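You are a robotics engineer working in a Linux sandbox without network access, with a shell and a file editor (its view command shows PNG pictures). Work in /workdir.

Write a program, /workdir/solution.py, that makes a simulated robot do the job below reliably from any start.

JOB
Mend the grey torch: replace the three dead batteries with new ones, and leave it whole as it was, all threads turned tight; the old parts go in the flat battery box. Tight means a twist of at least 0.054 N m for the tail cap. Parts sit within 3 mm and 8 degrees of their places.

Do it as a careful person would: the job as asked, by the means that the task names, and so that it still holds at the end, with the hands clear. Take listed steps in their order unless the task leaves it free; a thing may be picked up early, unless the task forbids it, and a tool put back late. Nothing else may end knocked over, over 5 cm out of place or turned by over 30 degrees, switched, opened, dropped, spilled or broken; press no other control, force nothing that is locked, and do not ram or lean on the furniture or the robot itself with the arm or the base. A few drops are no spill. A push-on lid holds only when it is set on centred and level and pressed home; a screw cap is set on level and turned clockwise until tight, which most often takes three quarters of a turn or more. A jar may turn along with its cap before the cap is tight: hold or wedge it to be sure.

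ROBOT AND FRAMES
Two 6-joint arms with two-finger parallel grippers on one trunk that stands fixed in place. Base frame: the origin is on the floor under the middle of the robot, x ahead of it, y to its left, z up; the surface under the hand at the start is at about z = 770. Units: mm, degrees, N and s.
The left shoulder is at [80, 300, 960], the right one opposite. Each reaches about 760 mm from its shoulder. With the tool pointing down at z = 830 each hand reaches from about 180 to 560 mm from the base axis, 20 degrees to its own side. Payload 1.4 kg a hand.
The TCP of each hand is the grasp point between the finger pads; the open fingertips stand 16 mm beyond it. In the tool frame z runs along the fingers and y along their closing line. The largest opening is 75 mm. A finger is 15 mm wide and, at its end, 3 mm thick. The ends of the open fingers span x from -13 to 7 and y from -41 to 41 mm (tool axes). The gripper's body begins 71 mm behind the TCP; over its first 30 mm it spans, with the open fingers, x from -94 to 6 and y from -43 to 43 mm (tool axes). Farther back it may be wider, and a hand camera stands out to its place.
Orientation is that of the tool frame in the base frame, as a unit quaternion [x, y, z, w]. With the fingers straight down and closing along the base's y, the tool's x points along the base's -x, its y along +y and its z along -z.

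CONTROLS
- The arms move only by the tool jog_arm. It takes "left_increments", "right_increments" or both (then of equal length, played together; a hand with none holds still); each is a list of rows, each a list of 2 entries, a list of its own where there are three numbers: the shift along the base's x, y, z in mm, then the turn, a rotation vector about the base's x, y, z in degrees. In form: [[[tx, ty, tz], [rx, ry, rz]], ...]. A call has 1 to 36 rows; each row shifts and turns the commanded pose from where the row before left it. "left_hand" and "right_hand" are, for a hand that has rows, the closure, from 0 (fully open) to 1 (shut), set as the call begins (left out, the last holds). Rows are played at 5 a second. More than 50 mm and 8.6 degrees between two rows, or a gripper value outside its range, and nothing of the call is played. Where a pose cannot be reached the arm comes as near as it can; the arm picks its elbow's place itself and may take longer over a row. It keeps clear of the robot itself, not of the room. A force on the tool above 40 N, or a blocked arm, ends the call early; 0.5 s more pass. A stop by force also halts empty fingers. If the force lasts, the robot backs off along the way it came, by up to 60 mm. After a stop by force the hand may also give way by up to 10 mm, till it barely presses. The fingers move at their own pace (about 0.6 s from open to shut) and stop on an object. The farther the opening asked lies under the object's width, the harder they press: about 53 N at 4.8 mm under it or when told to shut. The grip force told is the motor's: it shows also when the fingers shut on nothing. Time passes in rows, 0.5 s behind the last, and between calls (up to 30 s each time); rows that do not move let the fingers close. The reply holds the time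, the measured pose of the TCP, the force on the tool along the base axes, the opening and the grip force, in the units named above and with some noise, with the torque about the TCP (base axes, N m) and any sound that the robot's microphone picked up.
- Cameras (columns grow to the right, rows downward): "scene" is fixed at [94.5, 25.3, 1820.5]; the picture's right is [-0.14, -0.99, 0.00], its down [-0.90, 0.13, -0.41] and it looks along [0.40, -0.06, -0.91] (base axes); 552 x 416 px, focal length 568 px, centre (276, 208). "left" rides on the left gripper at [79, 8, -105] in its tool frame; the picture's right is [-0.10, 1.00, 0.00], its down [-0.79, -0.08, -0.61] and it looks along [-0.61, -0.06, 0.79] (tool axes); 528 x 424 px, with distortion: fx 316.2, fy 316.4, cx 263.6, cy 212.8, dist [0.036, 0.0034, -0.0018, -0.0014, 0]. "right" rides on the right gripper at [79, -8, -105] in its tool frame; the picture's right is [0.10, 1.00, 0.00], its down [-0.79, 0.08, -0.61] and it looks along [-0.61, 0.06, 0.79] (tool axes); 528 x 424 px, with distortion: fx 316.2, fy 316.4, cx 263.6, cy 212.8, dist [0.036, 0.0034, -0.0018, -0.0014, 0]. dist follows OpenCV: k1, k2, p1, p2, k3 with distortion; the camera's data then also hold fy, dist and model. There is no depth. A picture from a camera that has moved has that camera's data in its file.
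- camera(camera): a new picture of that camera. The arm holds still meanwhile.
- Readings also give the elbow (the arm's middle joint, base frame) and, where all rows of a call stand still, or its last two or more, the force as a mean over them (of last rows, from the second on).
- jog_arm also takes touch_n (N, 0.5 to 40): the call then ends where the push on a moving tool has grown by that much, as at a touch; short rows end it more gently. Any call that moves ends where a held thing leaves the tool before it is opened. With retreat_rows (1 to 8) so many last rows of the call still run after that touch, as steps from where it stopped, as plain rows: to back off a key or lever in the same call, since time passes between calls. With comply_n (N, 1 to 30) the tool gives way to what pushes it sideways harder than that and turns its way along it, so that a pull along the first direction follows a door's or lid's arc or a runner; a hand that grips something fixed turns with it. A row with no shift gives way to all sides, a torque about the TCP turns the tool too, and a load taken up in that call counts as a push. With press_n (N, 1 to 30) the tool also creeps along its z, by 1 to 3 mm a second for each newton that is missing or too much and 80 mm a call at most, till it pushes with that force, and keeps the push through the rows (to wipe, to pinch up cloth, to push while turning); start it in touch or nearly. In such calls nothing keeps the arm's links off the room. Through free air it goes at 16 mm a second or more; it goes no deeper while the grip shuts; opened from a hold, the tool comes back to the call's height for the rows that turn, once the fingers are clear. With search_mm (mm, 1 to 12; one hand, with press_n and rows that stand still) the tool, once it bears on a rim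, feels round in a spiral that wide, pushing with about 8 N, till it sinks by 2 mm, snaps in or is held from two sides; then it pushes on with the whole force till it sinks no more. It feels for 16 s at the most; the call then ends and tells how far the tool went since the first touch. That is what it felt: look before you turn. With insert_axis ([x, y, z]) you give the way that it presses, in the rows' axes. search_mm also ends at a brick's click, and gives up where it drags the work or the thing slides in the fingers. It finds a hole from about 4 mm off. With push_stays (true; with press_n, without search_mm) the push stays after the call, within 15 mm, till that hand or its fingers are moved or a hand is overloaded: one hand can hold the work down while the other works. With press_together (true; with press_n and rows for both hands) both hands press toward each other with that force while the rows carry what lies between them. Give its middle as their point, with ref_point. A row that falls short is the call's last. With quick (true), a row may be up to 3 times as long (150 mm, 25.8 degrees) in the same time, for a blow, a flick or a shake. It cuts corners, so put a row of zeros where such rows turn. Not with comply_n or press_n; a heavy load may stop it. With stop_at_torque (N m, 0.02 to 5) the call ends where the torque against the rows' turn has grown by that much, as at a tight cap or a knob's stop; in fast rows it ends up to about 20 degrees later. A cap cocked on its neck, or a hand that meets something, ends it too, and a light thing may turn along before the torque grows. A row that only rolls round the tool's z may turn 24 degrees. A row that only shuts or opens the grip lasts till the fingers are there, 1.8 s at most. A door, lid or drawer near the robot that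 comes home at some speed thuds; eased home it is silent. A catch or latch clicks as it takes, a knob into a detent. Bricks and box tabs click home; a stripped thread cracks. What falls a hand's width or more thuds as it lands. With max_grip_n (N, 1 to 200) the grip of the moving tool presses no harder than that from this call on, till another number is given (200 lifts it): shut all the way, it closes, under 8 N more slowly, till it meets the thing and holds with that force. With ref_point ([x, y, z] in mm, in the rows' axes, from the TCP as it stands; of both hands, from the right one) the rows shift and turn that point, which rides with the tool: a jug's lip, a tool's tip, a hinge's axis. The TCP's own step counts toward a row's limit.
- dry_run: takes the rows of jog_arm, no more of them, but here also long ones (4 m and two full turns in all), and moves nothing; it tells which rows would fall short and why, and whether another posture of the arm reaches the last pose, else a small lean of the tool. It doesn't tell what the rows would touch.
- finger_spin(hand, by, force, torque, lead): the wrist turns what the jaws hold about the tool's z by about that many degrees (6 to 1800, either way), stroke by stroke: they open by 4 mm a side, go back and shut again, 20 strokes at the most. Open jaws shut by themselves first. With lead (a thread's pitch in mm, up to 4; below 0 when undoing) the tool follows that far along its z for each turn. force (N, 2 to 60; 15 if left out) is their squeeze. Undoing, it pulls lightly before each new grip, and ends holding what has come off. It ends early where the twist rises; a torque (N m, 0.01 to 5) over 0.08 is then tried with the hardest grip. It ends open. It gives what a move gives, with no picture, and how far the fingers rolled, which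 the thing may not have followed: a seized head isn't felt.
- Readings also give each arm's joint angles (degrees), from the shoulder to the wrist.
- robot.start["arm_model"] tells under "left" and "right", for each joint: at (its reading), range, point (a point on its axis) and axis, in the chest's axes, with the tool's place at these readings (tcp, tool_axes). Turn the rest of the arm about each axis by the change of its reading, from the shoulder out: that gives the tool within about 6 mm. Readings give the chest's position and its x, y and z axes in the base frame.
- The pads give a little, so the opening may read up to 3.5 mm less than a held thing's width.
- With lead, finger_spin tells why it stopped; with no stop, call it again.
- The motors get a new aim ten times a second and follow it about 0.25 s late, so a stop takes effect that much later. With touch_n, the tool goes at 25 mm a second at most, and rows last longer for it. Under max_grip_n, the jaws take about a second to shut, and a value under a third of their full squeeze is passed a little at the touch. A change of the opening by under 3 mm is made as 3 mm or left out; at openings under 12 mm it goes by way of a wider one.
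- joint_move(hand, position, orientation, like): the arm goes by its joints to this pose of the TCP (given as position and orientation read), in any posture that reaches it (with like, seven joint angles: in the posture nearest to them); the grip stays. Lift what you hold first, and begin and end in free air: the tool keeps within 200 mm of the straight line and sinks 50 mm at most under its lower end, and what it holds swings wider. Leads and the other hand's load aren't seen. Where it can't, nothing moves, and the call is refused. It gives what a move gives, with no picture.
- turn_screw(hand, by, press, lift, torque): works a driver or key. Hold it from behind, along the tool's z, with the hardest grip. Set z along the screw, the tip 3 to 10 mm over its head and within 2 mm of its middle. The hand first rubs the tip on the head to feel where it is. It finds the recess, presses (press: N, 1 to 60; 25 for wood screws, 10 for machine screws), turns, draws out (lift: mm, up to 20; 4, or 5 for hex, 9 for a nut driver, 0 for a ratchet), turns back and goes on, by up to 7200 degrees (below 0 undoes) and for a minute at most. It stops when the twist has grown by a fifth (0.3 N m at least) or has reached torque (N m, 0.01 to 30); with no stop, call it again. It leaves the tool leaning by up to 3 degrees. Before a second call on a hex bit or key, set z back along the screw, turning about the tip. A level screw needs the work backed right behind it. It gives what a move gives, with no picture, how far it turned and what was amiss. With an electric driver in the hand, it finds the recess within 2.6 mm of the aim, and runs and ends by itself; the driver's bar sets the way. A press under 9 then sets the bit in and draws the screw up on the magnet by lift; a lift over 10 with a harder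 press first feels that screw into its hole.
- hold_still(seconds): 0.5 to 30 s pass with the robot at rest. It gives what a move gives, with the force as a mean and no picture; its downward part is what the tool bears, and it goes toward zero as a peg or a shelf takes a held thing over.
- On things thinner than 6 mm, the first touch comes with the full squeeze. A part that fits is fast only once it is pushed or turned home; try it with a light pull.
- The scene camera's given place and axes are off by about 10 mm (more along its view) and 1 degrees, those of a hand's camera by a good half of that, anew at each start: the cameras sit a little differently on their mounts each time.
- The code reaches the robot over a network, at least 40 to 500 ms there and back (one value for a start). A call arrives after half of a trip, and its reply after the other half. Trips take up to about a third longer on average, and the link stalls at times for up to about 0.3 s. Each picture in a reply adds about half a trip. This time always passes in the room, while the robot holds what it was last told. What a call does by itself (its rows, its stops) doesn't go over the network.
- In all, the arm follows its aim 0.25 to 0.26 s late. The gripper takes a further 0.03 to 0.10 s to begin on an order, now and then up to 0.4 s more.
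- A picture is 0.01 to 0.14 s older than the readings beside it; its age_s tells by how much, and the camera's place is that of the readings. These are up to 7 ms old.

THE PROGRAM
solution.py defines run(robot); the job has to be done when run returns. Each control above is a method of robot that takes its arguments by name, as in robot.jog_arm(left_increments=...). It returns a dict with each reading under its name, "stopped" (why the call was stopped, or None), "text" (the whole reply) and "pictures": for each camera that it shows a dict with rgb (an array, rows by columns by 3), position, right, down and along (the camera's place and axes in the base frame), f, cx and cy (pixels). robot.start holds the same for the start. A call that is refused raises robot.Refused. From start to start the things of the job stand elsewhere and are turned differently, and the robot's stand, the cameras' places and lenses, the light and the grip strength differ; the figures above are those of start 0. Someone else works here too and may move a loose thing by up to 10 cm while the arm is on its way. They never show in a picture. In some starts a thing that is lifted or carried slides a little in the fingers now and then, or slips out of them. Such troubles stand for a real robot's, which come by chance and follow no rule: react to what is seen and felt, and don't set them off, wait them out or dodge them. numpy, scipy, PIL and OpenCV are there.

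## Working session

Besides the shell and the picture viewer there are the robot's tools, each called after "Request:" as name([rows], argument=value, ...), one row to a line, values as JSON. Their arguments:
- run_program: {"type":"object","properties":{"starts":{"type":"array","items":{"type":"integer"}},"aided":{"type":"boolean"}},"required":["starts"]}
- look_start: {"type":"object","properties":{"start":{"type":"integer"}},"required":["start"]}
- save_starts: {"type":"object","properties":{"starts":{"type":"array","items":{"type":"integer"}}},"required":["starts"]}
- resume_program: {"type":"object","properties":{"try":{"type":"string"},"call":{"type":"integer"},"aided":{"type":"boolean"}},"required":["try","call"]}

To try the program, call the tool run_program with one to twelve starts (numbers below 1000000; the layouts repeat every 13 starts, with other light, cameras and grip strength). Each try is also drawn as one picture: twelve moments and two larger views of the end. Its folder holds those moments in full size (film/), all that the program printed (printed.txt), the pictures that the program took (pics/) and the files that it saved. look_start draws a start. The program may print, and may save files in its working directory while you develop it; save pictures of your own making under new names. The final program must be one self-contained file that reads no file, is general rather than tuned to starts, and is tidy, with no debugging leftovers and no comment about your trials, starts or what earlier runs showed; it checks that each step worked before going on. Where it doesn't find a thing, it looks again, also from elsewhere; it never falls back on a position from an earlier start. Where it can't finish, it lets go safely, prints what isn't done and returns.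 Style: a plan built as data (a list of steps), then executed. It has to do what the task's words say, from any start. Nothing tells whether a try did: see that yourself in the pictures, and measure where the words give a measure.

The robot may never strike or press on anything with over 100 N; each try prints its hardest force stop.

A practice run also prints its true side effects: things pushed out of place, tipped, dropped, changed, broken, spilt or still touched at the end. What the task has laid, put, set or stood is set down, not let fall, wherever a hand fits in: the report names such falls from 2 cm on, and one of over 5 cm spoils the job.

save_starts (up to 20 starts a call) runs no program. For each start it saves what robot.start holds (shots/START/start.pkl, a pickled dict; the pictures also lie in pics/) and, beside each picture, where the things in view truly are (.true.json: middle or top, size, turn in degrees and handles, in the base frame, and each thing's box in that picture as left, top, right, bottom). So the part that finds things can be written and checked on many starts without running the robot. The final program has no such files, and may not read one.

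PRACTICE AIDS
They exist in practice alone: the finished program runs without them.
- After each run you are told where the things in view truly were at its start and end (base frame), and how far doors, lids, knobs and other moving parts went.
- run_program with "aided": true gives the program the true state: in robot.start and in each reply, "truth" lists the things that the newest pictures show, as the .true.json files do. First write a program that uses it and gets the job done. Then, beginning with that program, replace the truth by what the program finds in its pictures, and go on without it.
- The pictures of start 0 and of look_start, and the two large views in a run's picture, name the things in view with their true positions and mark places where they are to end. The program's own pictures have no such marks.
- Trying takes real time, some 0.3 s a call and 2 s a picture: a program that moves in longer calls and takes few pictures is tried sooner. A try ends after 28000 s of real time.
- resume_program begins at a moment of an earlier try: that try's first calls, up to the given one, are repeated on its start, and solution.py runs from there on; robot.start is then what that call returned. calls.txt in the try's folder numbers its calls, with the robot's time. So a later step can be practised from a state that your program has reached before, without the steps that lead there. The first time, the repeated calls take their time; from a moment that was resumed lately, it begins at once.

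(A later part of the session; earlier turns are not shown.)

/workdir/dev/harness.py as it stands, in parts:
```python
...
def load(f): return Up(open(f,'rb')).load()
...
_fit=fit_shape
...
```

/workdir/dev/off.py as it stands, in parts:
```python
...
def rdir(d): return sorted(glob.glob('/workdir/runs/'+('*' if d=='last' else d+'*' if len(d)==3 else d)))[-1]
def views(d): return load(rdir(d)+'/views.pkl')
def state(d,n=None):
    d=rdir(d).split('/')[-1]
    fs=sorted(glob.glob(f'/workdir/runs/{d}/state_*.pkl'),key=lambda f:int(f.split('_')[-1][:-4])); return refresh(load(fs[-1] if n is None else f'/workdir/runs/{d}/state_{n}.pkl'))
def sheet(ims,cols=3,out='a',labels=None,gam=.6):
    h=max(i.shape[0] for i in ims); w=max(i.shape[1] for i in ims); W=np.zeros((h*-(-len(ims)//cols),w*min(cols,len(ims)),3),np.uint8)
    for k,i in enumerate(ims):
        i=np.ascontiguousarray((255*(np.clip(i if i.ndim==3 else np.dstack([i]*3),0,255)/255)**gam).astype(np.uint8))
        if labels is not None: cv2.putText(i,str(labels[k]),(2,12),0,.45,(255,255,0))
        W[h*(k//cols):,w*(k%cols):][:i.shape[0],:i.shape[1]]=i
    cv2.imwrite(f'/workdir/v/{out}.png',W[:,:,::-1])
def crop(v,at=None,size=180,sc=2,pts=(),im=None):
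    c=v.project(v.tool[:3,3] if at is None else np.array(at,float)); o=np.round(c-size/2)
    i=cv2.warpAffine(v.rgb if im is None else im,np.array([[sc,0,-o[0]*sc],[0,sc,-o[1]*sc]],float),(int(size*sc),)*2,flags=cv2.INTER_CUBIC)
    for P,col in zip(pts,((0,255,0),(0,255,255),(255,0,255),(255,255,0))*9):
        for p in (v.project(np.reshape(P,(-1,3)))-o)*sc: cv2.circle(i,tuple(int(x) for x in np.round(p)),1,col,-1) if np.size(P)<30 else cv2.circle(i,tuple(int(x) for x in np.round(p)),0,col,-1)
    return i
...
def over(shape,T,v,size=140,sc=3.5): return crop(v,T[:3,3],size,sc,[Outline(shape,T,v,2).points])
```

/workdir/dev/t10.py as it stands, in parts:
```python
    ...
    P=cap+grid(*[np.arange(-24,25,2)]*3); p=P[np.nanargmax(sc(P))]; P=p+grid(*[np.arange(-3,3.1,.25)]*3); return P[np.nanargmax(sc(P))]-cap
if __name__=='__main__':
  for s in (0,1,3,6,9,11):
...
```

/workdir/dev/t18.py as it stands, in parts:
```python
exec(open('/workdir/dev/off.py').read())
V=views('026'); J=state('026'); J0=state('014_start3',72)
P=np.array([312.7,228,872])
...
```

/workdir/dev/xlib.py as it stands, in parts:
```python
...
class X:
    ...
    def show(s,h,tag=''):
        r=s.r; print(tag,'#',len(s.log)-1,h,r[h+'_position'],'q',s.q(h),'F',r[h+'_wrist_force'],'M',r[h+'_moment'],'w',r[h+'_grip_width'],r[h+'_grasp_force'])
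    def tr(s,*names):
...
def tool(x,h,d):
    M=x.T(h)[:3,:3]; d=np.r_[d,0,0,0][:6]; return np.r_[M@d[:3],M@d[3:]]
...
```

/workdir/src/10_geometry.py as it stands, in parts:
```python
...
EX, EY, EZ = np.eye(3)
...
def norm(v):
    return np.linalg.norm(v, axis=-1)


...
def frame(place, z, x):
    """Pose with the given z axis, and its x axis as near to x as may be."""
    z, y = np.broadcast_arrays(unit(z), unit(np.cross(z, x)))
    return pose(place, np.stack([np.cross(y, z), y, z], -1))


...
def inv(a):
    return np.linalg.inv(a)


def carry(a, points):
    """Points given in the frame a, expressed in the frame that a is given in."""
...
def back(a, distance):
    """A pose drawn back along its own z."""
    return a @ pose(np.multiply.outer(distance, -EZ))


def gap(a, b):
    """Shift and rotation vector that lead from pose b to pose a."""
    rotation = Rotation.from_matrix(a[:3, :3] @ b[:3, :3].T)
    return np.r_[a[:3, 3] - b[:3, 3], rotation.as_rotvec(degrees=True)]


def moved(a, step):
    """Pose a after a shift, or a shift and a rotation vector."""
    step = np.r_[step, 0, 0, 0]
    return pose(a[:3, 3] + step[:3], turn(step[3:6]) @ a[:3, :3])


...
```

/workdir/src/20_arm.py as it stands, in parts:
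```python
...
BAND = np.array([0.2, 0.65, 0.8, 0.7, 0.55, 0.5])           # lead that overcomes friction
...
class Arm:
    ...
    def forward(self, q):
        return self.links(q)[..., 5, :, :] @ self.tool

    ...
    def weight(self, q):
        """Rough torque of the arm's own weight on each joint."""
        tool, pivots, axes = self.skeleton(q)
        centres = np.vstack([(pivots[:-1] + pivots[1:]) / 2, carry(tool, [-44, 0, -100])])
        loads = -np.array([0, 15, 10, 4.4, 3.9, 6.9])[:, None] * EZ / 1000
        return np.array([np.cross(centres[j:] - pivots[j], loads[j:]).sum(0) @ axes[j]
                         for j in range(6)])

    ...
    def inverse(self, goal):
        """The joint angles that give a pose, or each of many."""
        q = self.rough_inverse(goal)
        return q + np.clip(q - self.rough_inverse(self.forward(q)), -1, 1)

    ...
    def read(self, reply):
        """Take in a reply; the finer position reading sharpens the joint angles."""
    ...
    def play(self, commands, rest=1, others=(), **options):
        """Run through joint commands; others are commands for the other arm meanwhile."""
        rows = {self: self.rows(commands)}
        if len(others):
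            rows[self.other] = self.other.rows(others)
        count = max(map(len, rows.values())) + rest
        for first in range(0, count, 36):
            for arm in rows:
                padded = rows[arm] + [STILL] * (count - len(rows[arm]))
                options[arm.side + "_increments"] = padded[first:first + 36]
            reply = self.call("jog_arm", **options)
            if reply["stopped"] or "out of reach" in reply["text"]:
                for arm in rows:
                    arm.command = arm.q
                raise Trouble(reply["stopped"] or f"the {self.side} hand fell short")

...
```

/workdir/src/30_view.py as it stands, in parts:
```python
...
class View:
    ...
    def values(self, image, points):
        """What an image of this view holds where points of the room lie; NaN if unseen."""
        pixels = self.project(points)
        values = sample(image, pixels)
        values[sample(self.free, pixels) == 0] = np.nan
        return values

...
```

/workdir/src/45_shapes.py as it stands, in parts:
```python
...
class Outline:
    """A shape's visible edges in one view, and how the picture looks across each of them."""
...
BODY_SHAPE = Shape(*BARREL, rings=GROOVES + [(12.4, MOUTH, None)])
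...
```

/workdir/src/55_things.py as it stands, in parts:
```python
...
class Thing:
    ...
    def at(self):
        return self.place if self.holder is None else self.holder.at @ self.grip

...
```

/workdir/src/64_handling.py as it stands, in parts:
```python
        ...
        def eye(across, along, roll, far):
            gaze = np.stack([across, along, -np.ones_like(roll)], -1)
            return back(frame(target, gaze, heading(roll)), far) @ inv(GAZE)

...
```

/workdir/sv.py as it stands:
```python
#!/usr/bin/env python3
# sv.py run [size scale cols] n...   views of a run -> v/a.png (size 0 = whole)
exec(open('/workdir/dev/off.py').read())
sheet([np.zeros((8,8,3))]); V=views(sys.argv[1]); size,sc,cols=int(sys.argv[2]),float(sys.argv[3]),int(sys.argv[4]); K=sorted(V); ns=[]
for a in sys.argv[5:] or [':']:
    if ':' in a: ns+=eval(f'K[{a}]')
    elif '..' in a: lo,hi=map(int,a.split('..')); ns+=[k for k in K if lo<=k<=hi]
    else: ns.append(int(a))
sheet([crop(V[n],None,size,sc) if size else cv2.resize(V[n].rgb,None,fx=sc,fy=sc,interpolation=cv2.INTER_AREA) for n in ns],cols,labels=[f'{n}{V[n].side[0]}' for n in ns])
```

```bash
cd /workdir; ./lg | cut -c1-200
```

```text
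 choose take out the carrier [336.51 136.69 947.58 21.04 7.6 87.85 -41.75 0.19] 2.8
 measure 212 torch [ 1.23 1.8 -1.44 0.04 -0.16 0.02] 0.75
 measure 214 torch [ 0.24 -0.39 -0.11 -0.05 -0.17 0.77] 0.8
 measure 216 torch [-0.38 0.34 0.29 0.02 -0.4 0.75] 0.78
 measure 227 torch [-0.83 0.63 0.05 0.13 0.15 -2.07] 0.7
 grip 234 carrier 22.4
 measure 236 carrier [ 2.35 0.49 -0.61 88.52 34.48 15.69] 0.33
 T battery carrier [401.0, 169.0, 944.0] yaw 91.0 tilt 81 [924.0, 963.0] 
 T torch [334.0, 140.0, 934.0] yaw 102.0 tilt 84 [910.0, 958.0] 
 T tail cap [338.0, 419.0, 779.0] yaw -171.0 tilt 0 [770.0, 788.0] 
== mark 236 t=487 take_out_carrier
 choose set down the torch [340.92 27.8 180. -0.25 0.8 ] 0.71
 measure 239 torch [ 1.61 0.22 -1.32 -0. -0.06 -0.05] 0.56
 measure 252 torch [-1.79 -3.05 -0.15 -0. -0.18 0.69] 0.56
 T battery carrier [403.0, 169.0, 945.0] yaw 90.0 tilt 81 [925.0, 964.0] 
 T torch [347.0, 28.0, 786.0] yaw 91.0 tilt 90 [767.0, 805.0] 
 T tail cap [338.0, 419.0, 779.0] yaw -171.0 tilt 0 [770.0, 788.0] 
== mark 252 t=518 put_down
 choose hand over the carrier [420.71 66.91 883.01 5.3 -0.76 -68.61 49.24 0.74] 1.72
 measure 259 carrier [-0.89 3.32 0.09 -2.4 0.85 -2.3 ] 0.37
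 measure 261 carrier [-13.68 -1.66 0.52 -0.77 0.49 -1.43] 0.5
 measure 264 carrier [-0.5 9.17 3.03 -4.98 0.78 -2.8 ] 0.31
 grip 279 carrier 54.0
 askew [116.31 123.69 3.69]
 T battery carrier [409.0, 92.0, 894.0] yaw -111.0 tilt 94 [879.0, 910.0] 
 T torch [347.0, 28.0, 786.0] yaw 91.0 tilt 90 [767.0, 805.0] 
 T tail cap [338.0, 419.0, 779.0] yaw -171.0 tilt 0 [770.0, 788.0] 
== mark 282 t=568 present_slot
 askew [116.31 123.69 3.69]
 choose pull a cell [ 419.59 121.48 850. -157.99 -20.43 -60.78 177.02 0.5 ] 1.59
 measure 301 carrier [ 0.05 0.09 -0.33 1.6 1. 1.27] 0.38
 measure 303 carrier [ 3.15 -1.45 -0.58 1.46 2.33 0.59] 0.34
 measure 306 carrier [ 0.31 -0.45 -0.18 -2.38 -0.61 -0.36] 0.4
 grip 338 dead cell 8.6
 pull 339 6 6.8 8.4
 ! 341 jog_arm stopped in row 4 (left hand): the held thing left the tool; the commanded pose is now the measured one ['stopped in row 4 (left hand): the held thing left the tool; the commanded pose i
Traceback (most recent call last):
 File "solution.py", line 1767, in dev
 try: main(JOB)
 ~~~~^^^^^
 File "solution.py", line 1774, in main
 f(*a); TAP.tr('torch','tail cap','battery carrier'); mark(f.__name__)
 ~^^^^
 File "solution.py", line 1683, in pull_cell
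 if not self.comes_free((6, 9, 12, 16, 20)):
 ~~~~~~~~~~~~~~~^^^^^^^^^^^^^^^^^^^^
 File "solution.py", line 1583, in comes_free
 left.go(back(left.at, 25), pace=8)
 ~~~~~~~^^^^^^^^^^^^^^^^^^^^^^^^^^^
 File "solution.py", line 386, in go
 self.follow(self.line(goal, pace), rest=2)
 ~~~~~~~~~~~^^^^^^^^^^^^^^^^^^^^^^^^^^^^^^^
 File "solution.py", line 343, in follow
 self.play(self.leading(path), rest)
 ~~~~~~~~~^^^^^^^^^^^^^^^^^^^^^^^^^^
 File "solution.py", line 324, in play
 raise Trouble(reply["stopped"] or f"the {self.side} hand fell short")
<run_path>.Trouble: stopped in row 4 (left hand): the held thing left the tool; the commanded pose is now the measured one

== mark 341 t=653 end
```

```bash
cd /workdir
cat > fv.py <<'E'
#!/usr/bin/env python3
# fv.py run size scale cols n...   views with their fits -> v/a.png
exec(open('/workdir/dev/off.py').read())
V=views(sys.argv[1]); size,sc,cols=int(sys.argv[2]),float(sys.argv[3]),int(sys.argv[4]); K=sorted(V); ns=[]
for a in sys.argv[5:] or [':']:
    if ':' in a: ns+=eval(f'K[{a}]')
    elif '..' in a: lo,hi=map(int,a.split('..')); ns+=[k for k in K if lo<=k<=hi]
    else: ns.append(int(a))
ims=[];L=[]
for n in ns:
    v=V[n]; F=getattr(v,'fits',[]); best={}
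    for f in F:
        if f[3]>=best.get(id(f[0]),f)[3]: best[id(f[0])]=f
    F=list(best.values())
    ims.append(crop(v,F[-1][2][:3,3] if F else carry(v.tool,8*EZ),size,sc,[Outline(f[0],f[2],v,2).points for f in F])); L.append(f'{n}{v.side[0]} '+' '.join(f'{f[3]:.2f}' for f in F))
sheet(ims,cols,labels=L)
E
chmod +x fv.py; ./fv.py 029 150 2.2 5 217..341
```

```text
(no output)
```

View /workdir/v/a.png

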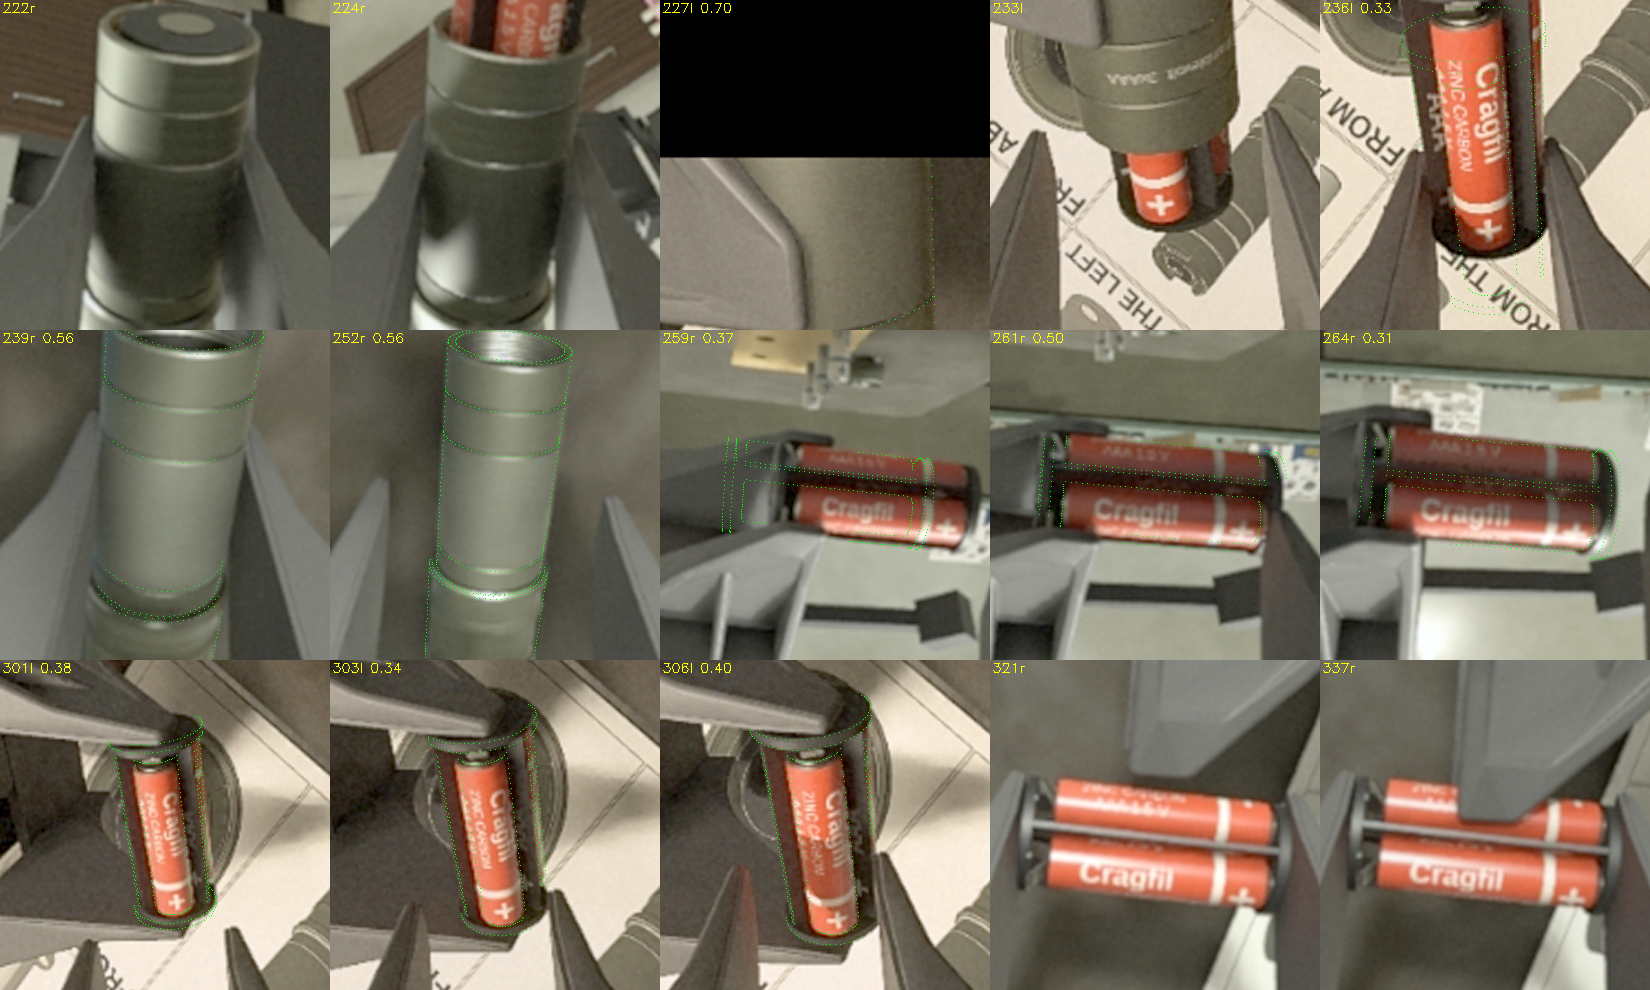

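```bash
cd /workdir; ./sv.py 029 0 1 3 222 224 227; cat > dev/tmp.py <<'E'
exec(open('/workdir/dev/off.py').read())
V=views('029'); J=state('029',236)
for n in (216,222,224,227,233,236):
    v=V[n]; T={t['name']:t for t in v.truth}; print(n,[(k,T[k]['centre'],T[k].get('tilt')) for k in ('torch','battery carrier') if k in T], carry(inv(v.hands[v.side=='left'][0]),v.hands[v.side=='right'][0][:3,3]))
L=load(rdir('029')+'/log.pkl'); J=state('029',282)
for n,name,kw,r in L:
    if n>=282 and 'left_position' in r:
        for a in J.arms: a.read(r)
        if n>=305: print(n,gap(inv(J.right.at)@J.left.at,np.eye(4))[:3],J.left.at[:3,3],J.left.q,J.left.width)
E
python dev/tmp.py
```

```text
216 [('torch', [336.0, 138.0, 949.0], 82)] [65.25 -6.42 20.5 ]
222 [('torch', [336.0, 138.0, 949.0], 82), ('battery carrier', [349.0, 143.0, 950.0], 82)] [66.78 -7.1  21.29]
224 [('torch', [332.0, 142.0, 940.0], 131), ('battery carrier', [361.0, 153.0, 913.0], 133)] [ 62.8  -18.87  13.91]
227 [('torch', [334.0, 140.0, 934.0], 85), ('battery carrier', [366.0, 154.0, 936.0], 85)] [ 60.02 -24.69  17.61]
233 [('torch', [333.0, 140.0, 933.0], 85), ('battery carrier', [366.0, 154.0, 935.0], 85)] [40.19 -8.28 16.99]
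236 [('torch', [334.0, 140.0, 934.0], 84), ('battery carrier', [401.0, 169.0, 944.0], 81)] [79.98 -8.32 19.95]
305 [26.7   2.17 17.25] [405.   144.33 866.81] [  1.95  15.04 140.08 -23.81  42.64  38.99] 24.4
307 [23.87 -0.66 17.76] [403.88 142.3  863.7 ] [  1.5   16.61 140.07 -25.41  40.81  39.4 ] 24.4
308 [24.19  0.63 19.14] [404.99 144.15 863.98] [  1.18  16.58 140.07 -25.51  40.8   39.4 ] 24.4
309 [23.86  1.12 19.59] [405.56 144.52 863.73] [  1.35  16.57 140.08 -25.61  41.15  39.39] 24.4
310 [23.14  2.26 20.51] [406.85 145.29 863.23] [  1.32  16.57 140.1  -25.8   41.63  39.39] 24.4
311 [23.13  1.73 20.42] [406.41 145.02 863.37] [  1.21  16.56 140.15 -25.72  41.65  40.09] 24.4
312 [23.06  1.2  20.95] [405.95 145.21 862.9 ] [  1.16  16.58 140.14 -25.48  41.59  39.8 ] 24.4
313 [23.08  0.88 21.06] [405.71 145.24 862.92] [  1.15  16.5  140.17 -25.41  41.62  40.  ] 24.4
314 [23.01  0.75 21.16] [405.63 145.24 862.85] [  1.15  16.51 140.19 -25.41  41.62  40.  ] 24.4
315 [23.08  0.81 21.13] [405.65 145.28 863.03] [  1.12  16.51 140.19 -25.4   41.6   40.3 ] 24.4
316 [22.98  0.63 21.59] [405.62 145.43 862.8 ] [  1.15  16.5  140.2  -25.4   41.62  39.9 ] 24.4
317 [23.    0.6  21.64] [405.59 145.46 862.86] [  1.1   16.51 140.21 -25.4   41.6   40.2 ] 24.4
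318 [22.74  1.13 21.64] [406.19 145.51 863.14] [  1.12  16.53 140.21 -25.7   41.51  39.8 ] 24.4
319 [23.11  0.71 21.8 ] [405.65 145.69 863.24] [  1.02  16.54 140.24 -25.68  41.13  39.29] 24.4
320 [22.89  0.59 22.46] [405.64 146.04 862.74] [  1.02  16.53 140.21 -25.59  41.13  38.49] 14.4
322 [15.85  0.18 21.98] [409.77 141.33 858.13] [  1.97  18.72 139.26 -27.11  41.33  40.7 ] 14.4
323 [15.86  0.11 20.88] [410.   140.28 858.87] [  2.12  18.65 139.33 -27.49  41.34  40.89] 14.4
324 [14.71 -0.73 18.42] [410.05 137.51 859.38] [  2.63  18.59 139.36 -27.91  41.6   41.1 ] 14.4
325 [14.56  0.82 17.72] [411.51 137.4  860.43] [  2.63  18.62 139.35 -28.52  41.53  41.  ] 14.4
326 [14.45  0.61 17.79] [411.49 137.41 860.38] [  2.58  18.63 139.35 -28.52  41.54  41.  ] 14.4
327 [14.36  0.55 17.83] [411.53 137.41 860.39] [  2.57  18.64 139.35 -28.52  41.55  40.99] 14.4
328 [14.37  0.29 17.88] [411.35 137.4  860.37] [  2.47  18.6  139.38 -28.51  41.52  41.  ] 14.4
329 [14.28  0.23 17.96] [411.34 137.4  860.33] [  2.47  18.62 139.38 -28.51  41.52  41.  ] 14.4
330 [14.24  0.22 17.98] [411.33 137.39 860.37] [  2.53  18.61 139.38 -28.51  41.5   41.  ] 14.4
331 [14.08  0.12 18.11] [411.32 137.4  860.33] [  2.53  18.62 139.38 -28.51  41.51  41.  ] 14.4
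332 [14.09  0.01 18.13] [411.26 137.39 860.31] [  2.53  18.61 139.39 -28.5   41.5   41.  ] 14.4
333 [14.09  1.55 17.27] [412.46 137.07 861.36] [  2.54  18.72 139.38 -29.01  41.53  41.69] 14.4
334 [13.94  1.31 17.62] [412.38 137.22 861.22] [  2.54  18.65 139.37 -28.91  41.55  41.29] 14.4
335 [13.8   1.2  17.73] [412.36 137.21 861.1 ] [  2.59  18.7  139.41 -29.    41.6   41.5 ] 14.4
336 [13.76  1.14 17.72] [412.33 137.17 861.15] [  2.51  18.7  139.37 -28.91  41.51  41.4 ] 14.4
338 [14.32  1.2  16.99] [412.04 136.74 861.72] [  2.59  18.72 139.39 -29.1   41.12  41.1 ] 8.6
339 [20.86 -0.02 18.7 ] [411.94 136.83 861.68] [  2.35  18.64 139.38 -29.01  41.12  40.9 ] 8.4
340 [20.28 -0.4  18.87] [412.1  136.8  861.67] [  2.4   18.71 139.38 -29.11  41.11  41.  ] 8.4
341 [36.21 -3.7  29.07] [399.75 152.19 866.16] [ -0.54  15.4  141.5  -25.4   39.21  38.5 ] 0.0
```

View /workdir/v/a.png

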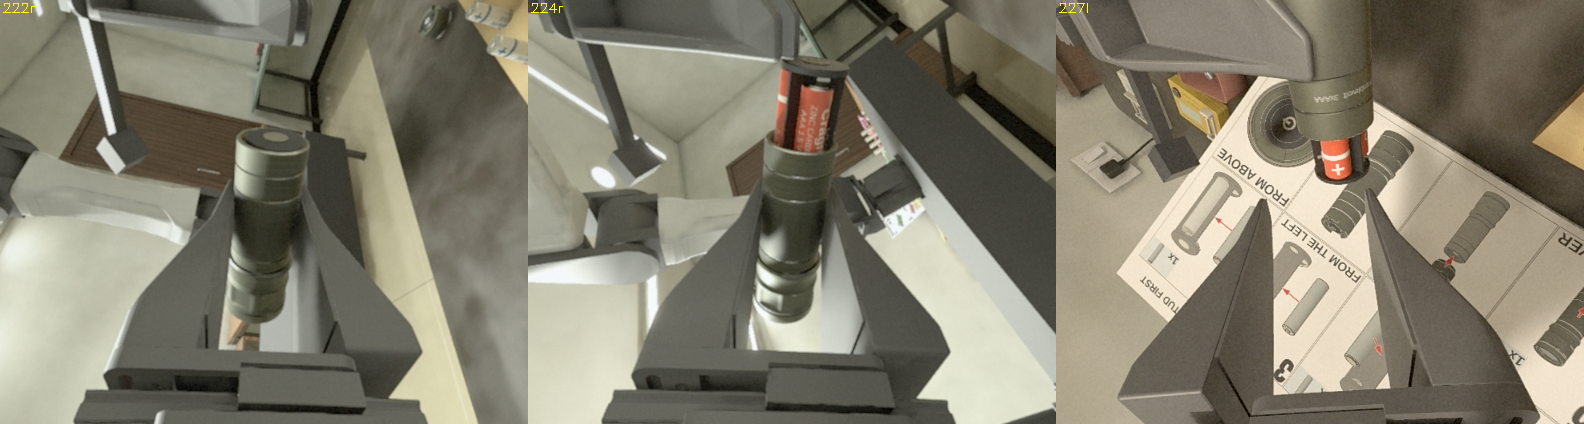

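```bash
cd /workdir; cat > dev/t24.py <<'E'
exec(open('/workdir/dev/off.py').read())
def replay(run,J):
    L=load(rdir(run)+'/log.pkl'); D=[]; C={a:a.forward(a.command) for a in J.arms}
    for n,name,kw,r in L:
        if 'left_position' not in r: continue
        for a in J.arms:
            rows=kw.get(a.side+'_increments',[]); q0=a.q; cs=[a.inverse(C[a])]
            for t,w in rows: C[a]=moved(C[a],np.r_[a.base[:3,:3]@t,a.base[:3,:3]@w]); cs.append(a.inverse(C[a]))
            a.read(r); D.append(dict(n=n,side=a.side,cs=np.array(cs),q0=q0,q=a.q,w=a.weight(a.q),width=a.width,force=r[a.side+'_grasp_force']))
    return D
if __name__=='__main__':
  D=replay('028',state('014_start3',72))+replay('029',state('028',205))
  for side in ('left','right'):
    for d in D:
        if d['side']==side and norm(d['cs'][-1]-d['cs'][0])>15 and not 140<d['n']<190:
            cs=d['cs']; x=d['q0'].copy()
            for c in cs: x=np.clip(x,c-BAND,c+BAND)
            print(d['n'],side[0],d['q'].round().astype(int),'bias',x-d['q'],'w',d['w'].round(1),np.sign(cs[-1]-x).astype(int))
  for d in D:
    if d['side']=='left' and 307<=d['n']<=320: print(d['n'],d['cs'][-1]-d['q0'],d['q']-d['q0'])
E
python dev/t24.py
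```

```text
79 l [ 13  17  91  73  90 -71] bias [ 0.21  0.08  0.3  -0.64  0.18 -0.15] w [-0.   7.7  5.2  0.1  0.   0. ] [ 1  1 -1  1 -1 -1]
81 l [ 36   7 111  61 109 -26] bias [ 0.17 -0.38 -0.26  0.21  0.51  0.09] w [-0.   6.2  5.1  0.2 -0.2 -0. ] [ 1 -1  1 -1  1  1]
83 l [ 56  23 108  67 129 -70] bias [ 0.18  0.19 -0.24  0.09  0.32 -0.23] w [-0.   7.7  4.3 -0.3 -0.3  0. ] [ 1  1 -1  1  1 -1]
86 l [ 24   2 117  60  88 -63] bias [-0.05 -0.05 -0.5   0.38 -0.13 -0.07] w [-0.   5.4  5.1  0.2  0.  -0. ] [-1 -1  1 -1 -1  1]
97 l [  5  13 127   7  50  14] bias [ 0.34 -0.48 -0.01 -1.48 -0.72  0.8 ] w [-0.   6.9  5.   0.9  0.3  0. ] [-1  1  1 -1 -1  1]
122 l [ -1   6 126  15  44   9] bias [ 0.16 -0.46 -0.07  0.14 -0.18  0.22] w [-0.   6.3  5.3  0.9  0.3  0. ] [-1 -1 -1  1 -1 -1]
123 l [ -5   2 108  66  86   1] bias [ 0.37 -0.01 -0.03  0.02  0.41  0.24] w [-0.   5.7  5.3  0.3  0.   0. ] [-1  1 -1  1  1 -1]
132 l [ 18 -17 144   6  60 -78] bias [ 0.13 -0.06 -0.19 -0.16 -0.25 -0.1 ] w [-0.   3.3  5.8  1.1  0.2 -0. ] [ 1 -1  1 -1 -1 -1]
134 l [ 20  -9 147  -7  60 -76] bias [ 0.26  0.25 -0.23 -0.82 -0.2   0.07] w [-0.   4.   5.4  1.2  0.2 -0. ] [ 1  1  1 -1 -1  1]
192 l [-34  17 122  38  87  78] bias [ 0.29 -0.21 -0.61  0.8   0.06  0.25] w [-0.   7.   4.4  0.2  0.   0. ] [-1  1  1 -1  1  1]
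211 l [ -4   1 107  48  51  27] bias [ 0.31 -0.17 -0.36  0.11 -0.3   0.19] w [-0.   5.9  5.8  0.7  0.3  0. ] [ 1 -1 -1  1 -1 -1]
223 l [-4 40 90 68 36 29] bias [ 0.19  0.29 -0.2   0.66 -0.62  0.12] w [-0.   9.9  4.3 -0.2  0.4  0. ] [-1  1 -1  1 -1 -1]
225 l [  2   2 115  33  55  35] bias [ 0.29 -0.53 -0.27  0.32  0.27  0.01] w [-0.   6.1  5.8  0.8  0.3  0. ] [ 1 -1  1 -1  1  1]
235 l [ -1   9 111  33  52  32] bias [ 0.12  0.05 -0.36  0.22 -0.32  0.06] w [-0.   7.   5.6  0.8  0.3  0. ] [-1  1 -1  1 -1 -1]
254 l [  8  37 103  17  21  31] bias [ 0.24  0.04 -0.   -0.57 -0.94  0.83] w [-0.   9.9  4.7  0.6  0.5  0. ] [ 1  1 -1 -1 -1 -1]
282 l [ 2 37 98 38 22 16] bias [-0.04 -1.22  0.52 -0.93 -0.58  0.43] w [-0.   9.8  4.7  0.3  0.5  0. ] [-1 -1 -1  1 -1 -1]
283 l [ -4   2 108  68  87   1] bias [-0.15 -0.21 -0.1  -0.33  0.12 -0.19] w [-0.   5.6  5.3  0.2  0.   0. ] [-1 -1  1  1  1 -1]
300 l [ -7   9 144 -17  34  30] bias [ 0.06  0.31 -0.36 -0.78 -0.49  0.32] w [-0.   5.6  4.3  1.   0.3  0. ] [-1  1  1 -1 -1  1]
73 r [32 31 72 72 86 87] bias [ 0.07  0.66 -0.6   0.11  0.18  0.43] w [ 0.   9.8  5.4  0.3  0.  -0. ] [ 1  1 -1  1 -1  1]
75 r [ 11  14 109  45  59  62] bias [-0.31 -0.25 -0.79  0.86 -0.61 -0.37] w [-0.   7.4  5.3  0.5  0.3 -0. ] [-1 -1  1 -1 -1 -1]
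77 r [ 1 34 89 63 45 90] bias [-0.12  0.26 -0.17  0.   -0.39  0.11] w [-0.   9.7  4.8  0.   0.4 -0. ] [-1  1 -1  1 -1  1]
105 r [32 47 71 45 50 99] bias [-0.53  1.05 -0.9   0.47  0.09 -0.33] w [ 0.  11.8  5.5  0.6  0.3 -0. ] [ 1  1 -1 -1  1  1]
124 r [31 47 82 33 49 96] bias [-0.06  0.37 -1.03  0.05 -1.15 -0.24] w [ 0.  11.5  5.1  0.6  0.3 -0. ] [-1  1  1 -1 -1 -1]
206 r [ 39  50  61  72  95 -38] bias [-0.28 -2.02  0.24 -0.42  0.9  -0.95] w [ 0.  11.8  5.1  0.1 -0.  -0. ] [ 1 -1  1 -1  1 -1]
207 r [  42   38  124  -70   24 -103] bias [-0.15 -0.18 -0.7  -1.25 -0.11  0.16] w [0.  9.2 3.9 1.2 0.  0. ] [ 1  1  1 -1 -1 -1]
223 r [ 42  33 117 -48  20 -65] bias [-0.33 -1.25 -0.3  -0.33  0.13 -0.34] w [0.  9.4 4.7 1.2 0.1 0. ] [-1 -1 -1  1 -1  1]
225 r [  42   41  123  -73   23 -101] bias [-0.04  0.06 -0.35 -1.38 -0.21 -0.61] w [0.  9.4 3.8 1.2 0.  0. ] [ 1  1  1 -1  1 -1]
237 r [42 40 80 47 77 30] bias [-0.03  0.58 -0.69  0.73  0.36  0.72] w [ 0.  11.   5.4  0.5  0.1  0. ] [ 1  1 -1  1  1  1]
238 r [45 49 69 61 86 44] bias [-0.05  0.29  0.08 -0.24 -0.25 -0.  ] w [ 0.  11.6  5.1  0.2  0.  -0. ] [ 1  1 -1  1  1  1]
253 r [ -5   3 108  67  88  -7] bias [ 0.14 -0.4  -0.37  0.35  0.09 -0.15] w [-0.   5.7  5.3  0.2  0.   0. ] [-1 -1  1 -1  1 -1]
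258 r [ 27  28  97  19  34 -53] bias [-0.33  0.16  0.24 -0.3  -0.31 -0.14] w [0.  9.7 5.6 0.9 0.4 0. ] [ 1  1 -1 -1 -1 -1]
260 r [ 31  30  99   9  37 -45] bias [-0.11  0.44  0.11 -0.39 -0.01  0.26] w [0.  9.9 5.6 1.  0.3 0. ] [ 1  1  1 -1  1  1]
284 r [ 36  48  89   7  44 104] bias [-0.14  0.47 -0.49  0.22 -0.22 -0.06] w [ 0.  11.6  5.2  0.9  0.3 -0. ] [-1  1 -1  1  1  1]
307 [-0.76  2.28  0.   -2.72 -2.89  1.25] [-0.45  1.57 -0.01 -1.6  -1.83  0.41]
308 [-0.55 -0.22  0.   -0.2   0.84  0.17] [-0.32 -0.03 -0.   -0.1  -0.01  0.  ]
309 [ 0.06 -0.22  0.   -0.2   1.18 -0.58] [ 0.17 -0.01  0.02 -0.09  0.35 -0.01]
310 [-0.13 -0.22  0.    0.61  1.03  0.14] [-0.04  0.    0.01 -0.2   0.48  0.  ]
311 [-0.13 -0.22  0.    1.49 -0.14  1.19] [-0.11 -0.01  0.06  0.08  0.01  0.7 ]
312 [-0.13 -0.22  0.    1.44 -0.14 -0.77] [-0.05  0.02 -0.01  0.23 -0.06 -0.29]
313 [-0.13 -0.22  0.    0.64 -0.14  0.65] [-0.01 -0.08  0.03  0.07  0.04  0.2 ]
314 [-0.13 -0.22  0.    0.64 -0.14 -0.6 ] [ 0.    0.01  0.01  0.   -0.   -0.  ]
315 [-0.13 -0.22  0.    0.64 -0.14  0.51] [-0.03  0.    0.01  0.   -0.02  0.3 ]
316 [-0.13 -0.22  0.    0.64 -0.14 -0.9 ] [ 0.02 -0.01  0.01  0.    0.01 -0.4 ]
317 [-0.13 -0.22  0.    0.64 -0.14  0.55] [-0.04  0.01  0.01  0.   -0.01  0.3 ]
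318 [-0.13 -0.22  0.   -0.08 -1.11 -1.3 ] [ 0.01  0.02 -0.   -0.3  -0.09 -0.4 ]
319 [-0.13 -0.22  0.    0.73 -1.17 -1.26] [-0.1   0.01  0.03  0.01 -0.38 -0.51]
320 [-0.03 -0.23 -0.03  0.71 -0.79 -0.76] [ 0.   -0.01 -0.03  0.09  0.   -0.8 ]
```

```bash
cd /workdir; cat > dev/t25.py <<'E'
exec(open('/workdir/dev/off.py').read())
V=views('028')|views('029')
for n,v in V.items():
    if n<87: continue
    F=getattr(v,'fits',None)
    if n in (321,337): sh=V[306].fits[0][0]; w=v.hands[0][0]@inv(V[306].hands[1][0])@V[306].fits[0][2]
    elif n in (222,224): sh=BODY_SHAPE; w=v.hands[0][0]@inv(V[216].hands[1][0])@V[216].fits[0][2]
    elif not F: continue
    else: sh,g,w,s=max(F,key=lambda f:f[3])
    if n==236: w=back(w,14)
    if n==259: w=back(w,14)
    for k in range(2):
        los=frame(w[:3,3],w[:3,3]-v.camera[:3,3],w[:3,2]); w2,s2=_fit(sh,w if k==0 else w2,[2,2,6,6 if sh.fins else 1.5,1.5,1.5],[v],los)
    holder='left' if 95<n<119 or n==193 or 234<n<279 else 'right' if 119<n<191 or 205<n<240 or n>279 else None
    H=np.eye(4) if holder is None else v.hands[v.side!=holder][0]
    print(n,v.side[0],holder,'was',(inv(H)@w)[:3,3].round(1),'single',(inv(H)@w2)[:3,3].round(1),'axis',(inv(H)@w2)[:3,2],'los',(inv(H)@los)[:3,2].round(1),round(s2,2))
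E
python dev/t25.py
```

```text
87 l None was [312.9 228.  821.9] single [312.9 228.6 823.7] axis [0.02 0.   1.  ] los [-0.1 -0.4 -0.9] 0.59
89 l None was [313.  228.2 821.9] single [313.2 228.7 822.9] axis [0.01 0.01 1.  ] los [-0.1 -0.4 -0.9] 0.71
92 l None was [313.2 228.5 822.2] single [313.3 228.5 822.5] axis [0.01 0.01 1.  ] los [-0.1 -0.5 -0.9] 0.69
106 r left was [-4.3 -2.2 43.6] single [-5.  -3.8 42.3] axis [-0.01 -0.02 -1.  ] los [0.3 0.8 0.5] 0.74
112 r left was [-4.1 -3.4 43. ] single [-3.8 -3.1 39.8] axis [-0.01 -0.03 -1.  ] los [0.3 0.8 0.5] 0.78
115 r left was [-2.6 -1.8 40.9] single [-2.7 -2.8 39.9] axis [-0.01 -0.02 -1.  ] los [0.3 0.7 0.6] 0.75
133 l right was [-4.8  2.6  7.6] single [-4.8  1.5  7.3] axis [1.   0.02 0.06] los [-0.9 -0.3 -0.2] 0.64
137 l right was [-8.8  1.3  7.3] single [-7.3  2.   7.9] axis [1.   0.   0.05] los [-0.9 -0.3 -0.3] 0.79
140 l right was [-8.8  1.4  7.7] single [-9.1  1.4  7.6] axis [ 1.   -0.    0.05] los [-0.9 -0.4 -0.3] 0.76
148 l right was [-6.9  0.7  8.2] single [-6.9  0.7  8.2] axis [1.   0.02 0.07] los [-0.9 -0.4 -0.4] 0.74
158 l right was [-6.2  0.8  8.3] single [-6.1  0.8  8.3] axis [1.   0.02 0.09] los [-0.8 -0.4 -0.4] 0.69
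172 l right was [-8.8 -0.5  6.9] single [-9.6 -0.8  6.6] axis [ 1.   -0.01  0.08] los [-0.8 -0.4 -0.4] 0.75
183 l right was [-9.5 -0.8  6.3] single [-9.5 -0.8  6.3] axis [ 1.   -0.01  0.08] los [-0.9 -0.4 -0.4] 0.75
193 l left was [ 1.1 -0.1 19.6] single [ 1.2 -0.3 19.4] axis [-0.03  0.01 -1.  ] los [-0.6 -0.1  0.8] 0.6
205 l None was [333.3 417.3 771.3] single [333.3 417.  772.1] axis [ 0.01 -0.01  1.  ] los [-0.1  0.4 -0.9] 0.76
212 l right was [-8.   0.8  7.7] single [-7.6  1.5  7.1] axis [ 1.   -0.02  0.09] los [ 0.1  0.7 -0.7] 0.8
214 l right was [-7.9  1.   7.2] single [-7.9  1.   7.2] axis [ 1.   -0.01  0.09] los [ 0.1  0.7 -0.7] 0.82
216 l right was [-8.1  0.7  7.6] single [-8.1  0.8  7.9] axis [ 0.99 -0.04  0.11] los [ 0.1  0.7 -0.7] 0.85
222 r right was [-8.1  0.7  7.6] single [-8.8  0.2  8.6] axis [1.   0.   0.04] los [-0.6  0.1  0.8] 0.63
224 r right was [-8.1  0.7  7.6] single [-8.6 -0.5  7.4] axis [1.   0.01 0.08] los [-0.6  0.1  0.8] 0.54
227 l right was [-8.7  0.5  8.5] single [-9.3 -0.6  9.2] axis [1.   0.   0.06] los [ 0.2  0.8 -0.6] 0.74
236 l left was [18.3  0.7 11.1] single [17.4  0.6  9.1] axis [-1.   -0.04 -0.03] los [-0.5 -0.1  0.9] 0.66
239 r left was [133.8  -4.5 161. ] single [133.6  -4.3 161.3] axis [ 0.91  0.23 -0.33] los [-0.5  0.5  0.8] 0.58
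252 r left was [146.7  15.4 187.1] single [146.3  17.7 189.8] axis [ 0.92  0.19 -0.33] los [-0.3  0.5  0.8] 0.57
259 r left was [19.1  1.9  7.3] single [18.8  3.   4.8] axis [-1.   -0.02 -0.04] los [ 0.2  0.4 -0.9] 0.68
261 r left was [18.8  1.5  8.1] single [19.1  1.4  7.5] axis [-1.   -0.03 -0.01] los [ 0.2  0.3 -0.9] 0.57
264 r left was [19.2  2.4 -1.5] single [20.4  6.  -8.7] axis [-1.   -0.03  0.05] los [ 0.1  0.3 -1. ] 0.49
301 l right was [-5.3 -0.  10.1] single [-9.3  2.5  8.8] axis [ 0.03 -1.   -0.02] los [-0.8  0.4 -0.4] 0.49
303 l right was [-8.   2.   9.1] single [-9.1  1.8  8.4] axis [ 0.05 -1.   -0.03] los [-0.8  0.5 -0.3] 0.41
306 l right was [-8.5  2.1  8.9] single [-8.7  2.2  9.2] axis [ 0.02 -1.   -0.05] los [-0.8  0.5 -0.3] 0.46
321 r right was [-8.5  2.1  8.9] single [-5.8  1.1  9.7] axis [ 0.05 -1.    0.01] los [-0.6  0.1  0.8] 0.68
337 r right was [-8.5  2.1  8.9] single [-5.7  1.3  9.6] axis [ 0.04 -1.    0.01] los [-0.6  0.1  0.8] 0.7
```

```bash
cd /workdir; cat > dev/tmp.py <<'E'
exec(open('/workdir/dev/off.py').read())
V=views('029'); ims=[]
for n in (259,261,264):
    v=V[n]; T={t['name']:t for t in v.truth}; print(n,T['battery carrier']['centre'],v.hands[0][0][:3,3],v.tool[:3,3],v.hands[1][0][:3,3],v.fits[0][1][:3,3],v.fits[0][2][:3,3])
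sh,g=v.fits[0][:2]
w,s=_fit(sh,g,[1.5,1.5,1.5,4,2,2],[v]); print(w[:3,3],s)
sheet([crop(v,g[:3,3],200,3),over(sh,g,v,200,3),over(sh,w,v,200,3)])
E
python dev/tmp.py
```

```text
259 [408.0, 68.0, 889.0] [428.65  13.77 911.34] [428.98  13.87 910.94] [424.88  76.41 886.85] [420.6   67.16 883.15] [419.7   70.48 883.24]
261 [408.0, 68.0, 889.0] [421.13  42.38 896.67] [421.68  42.23 896.17] [424.8   76.31 886.84] [419.62  70.39 883.23] [405.93  68.73 883.75]
264 [410.0, 74.0, 886.0] [408.23  60.19 884.5 ] [408.61  60.   883.83] [425.32  77.4  883.24] [406.51  69.78 879.96] [406.    78.96 882.98]
[407.44  71.51 881.43] 0.26652707903544787
```

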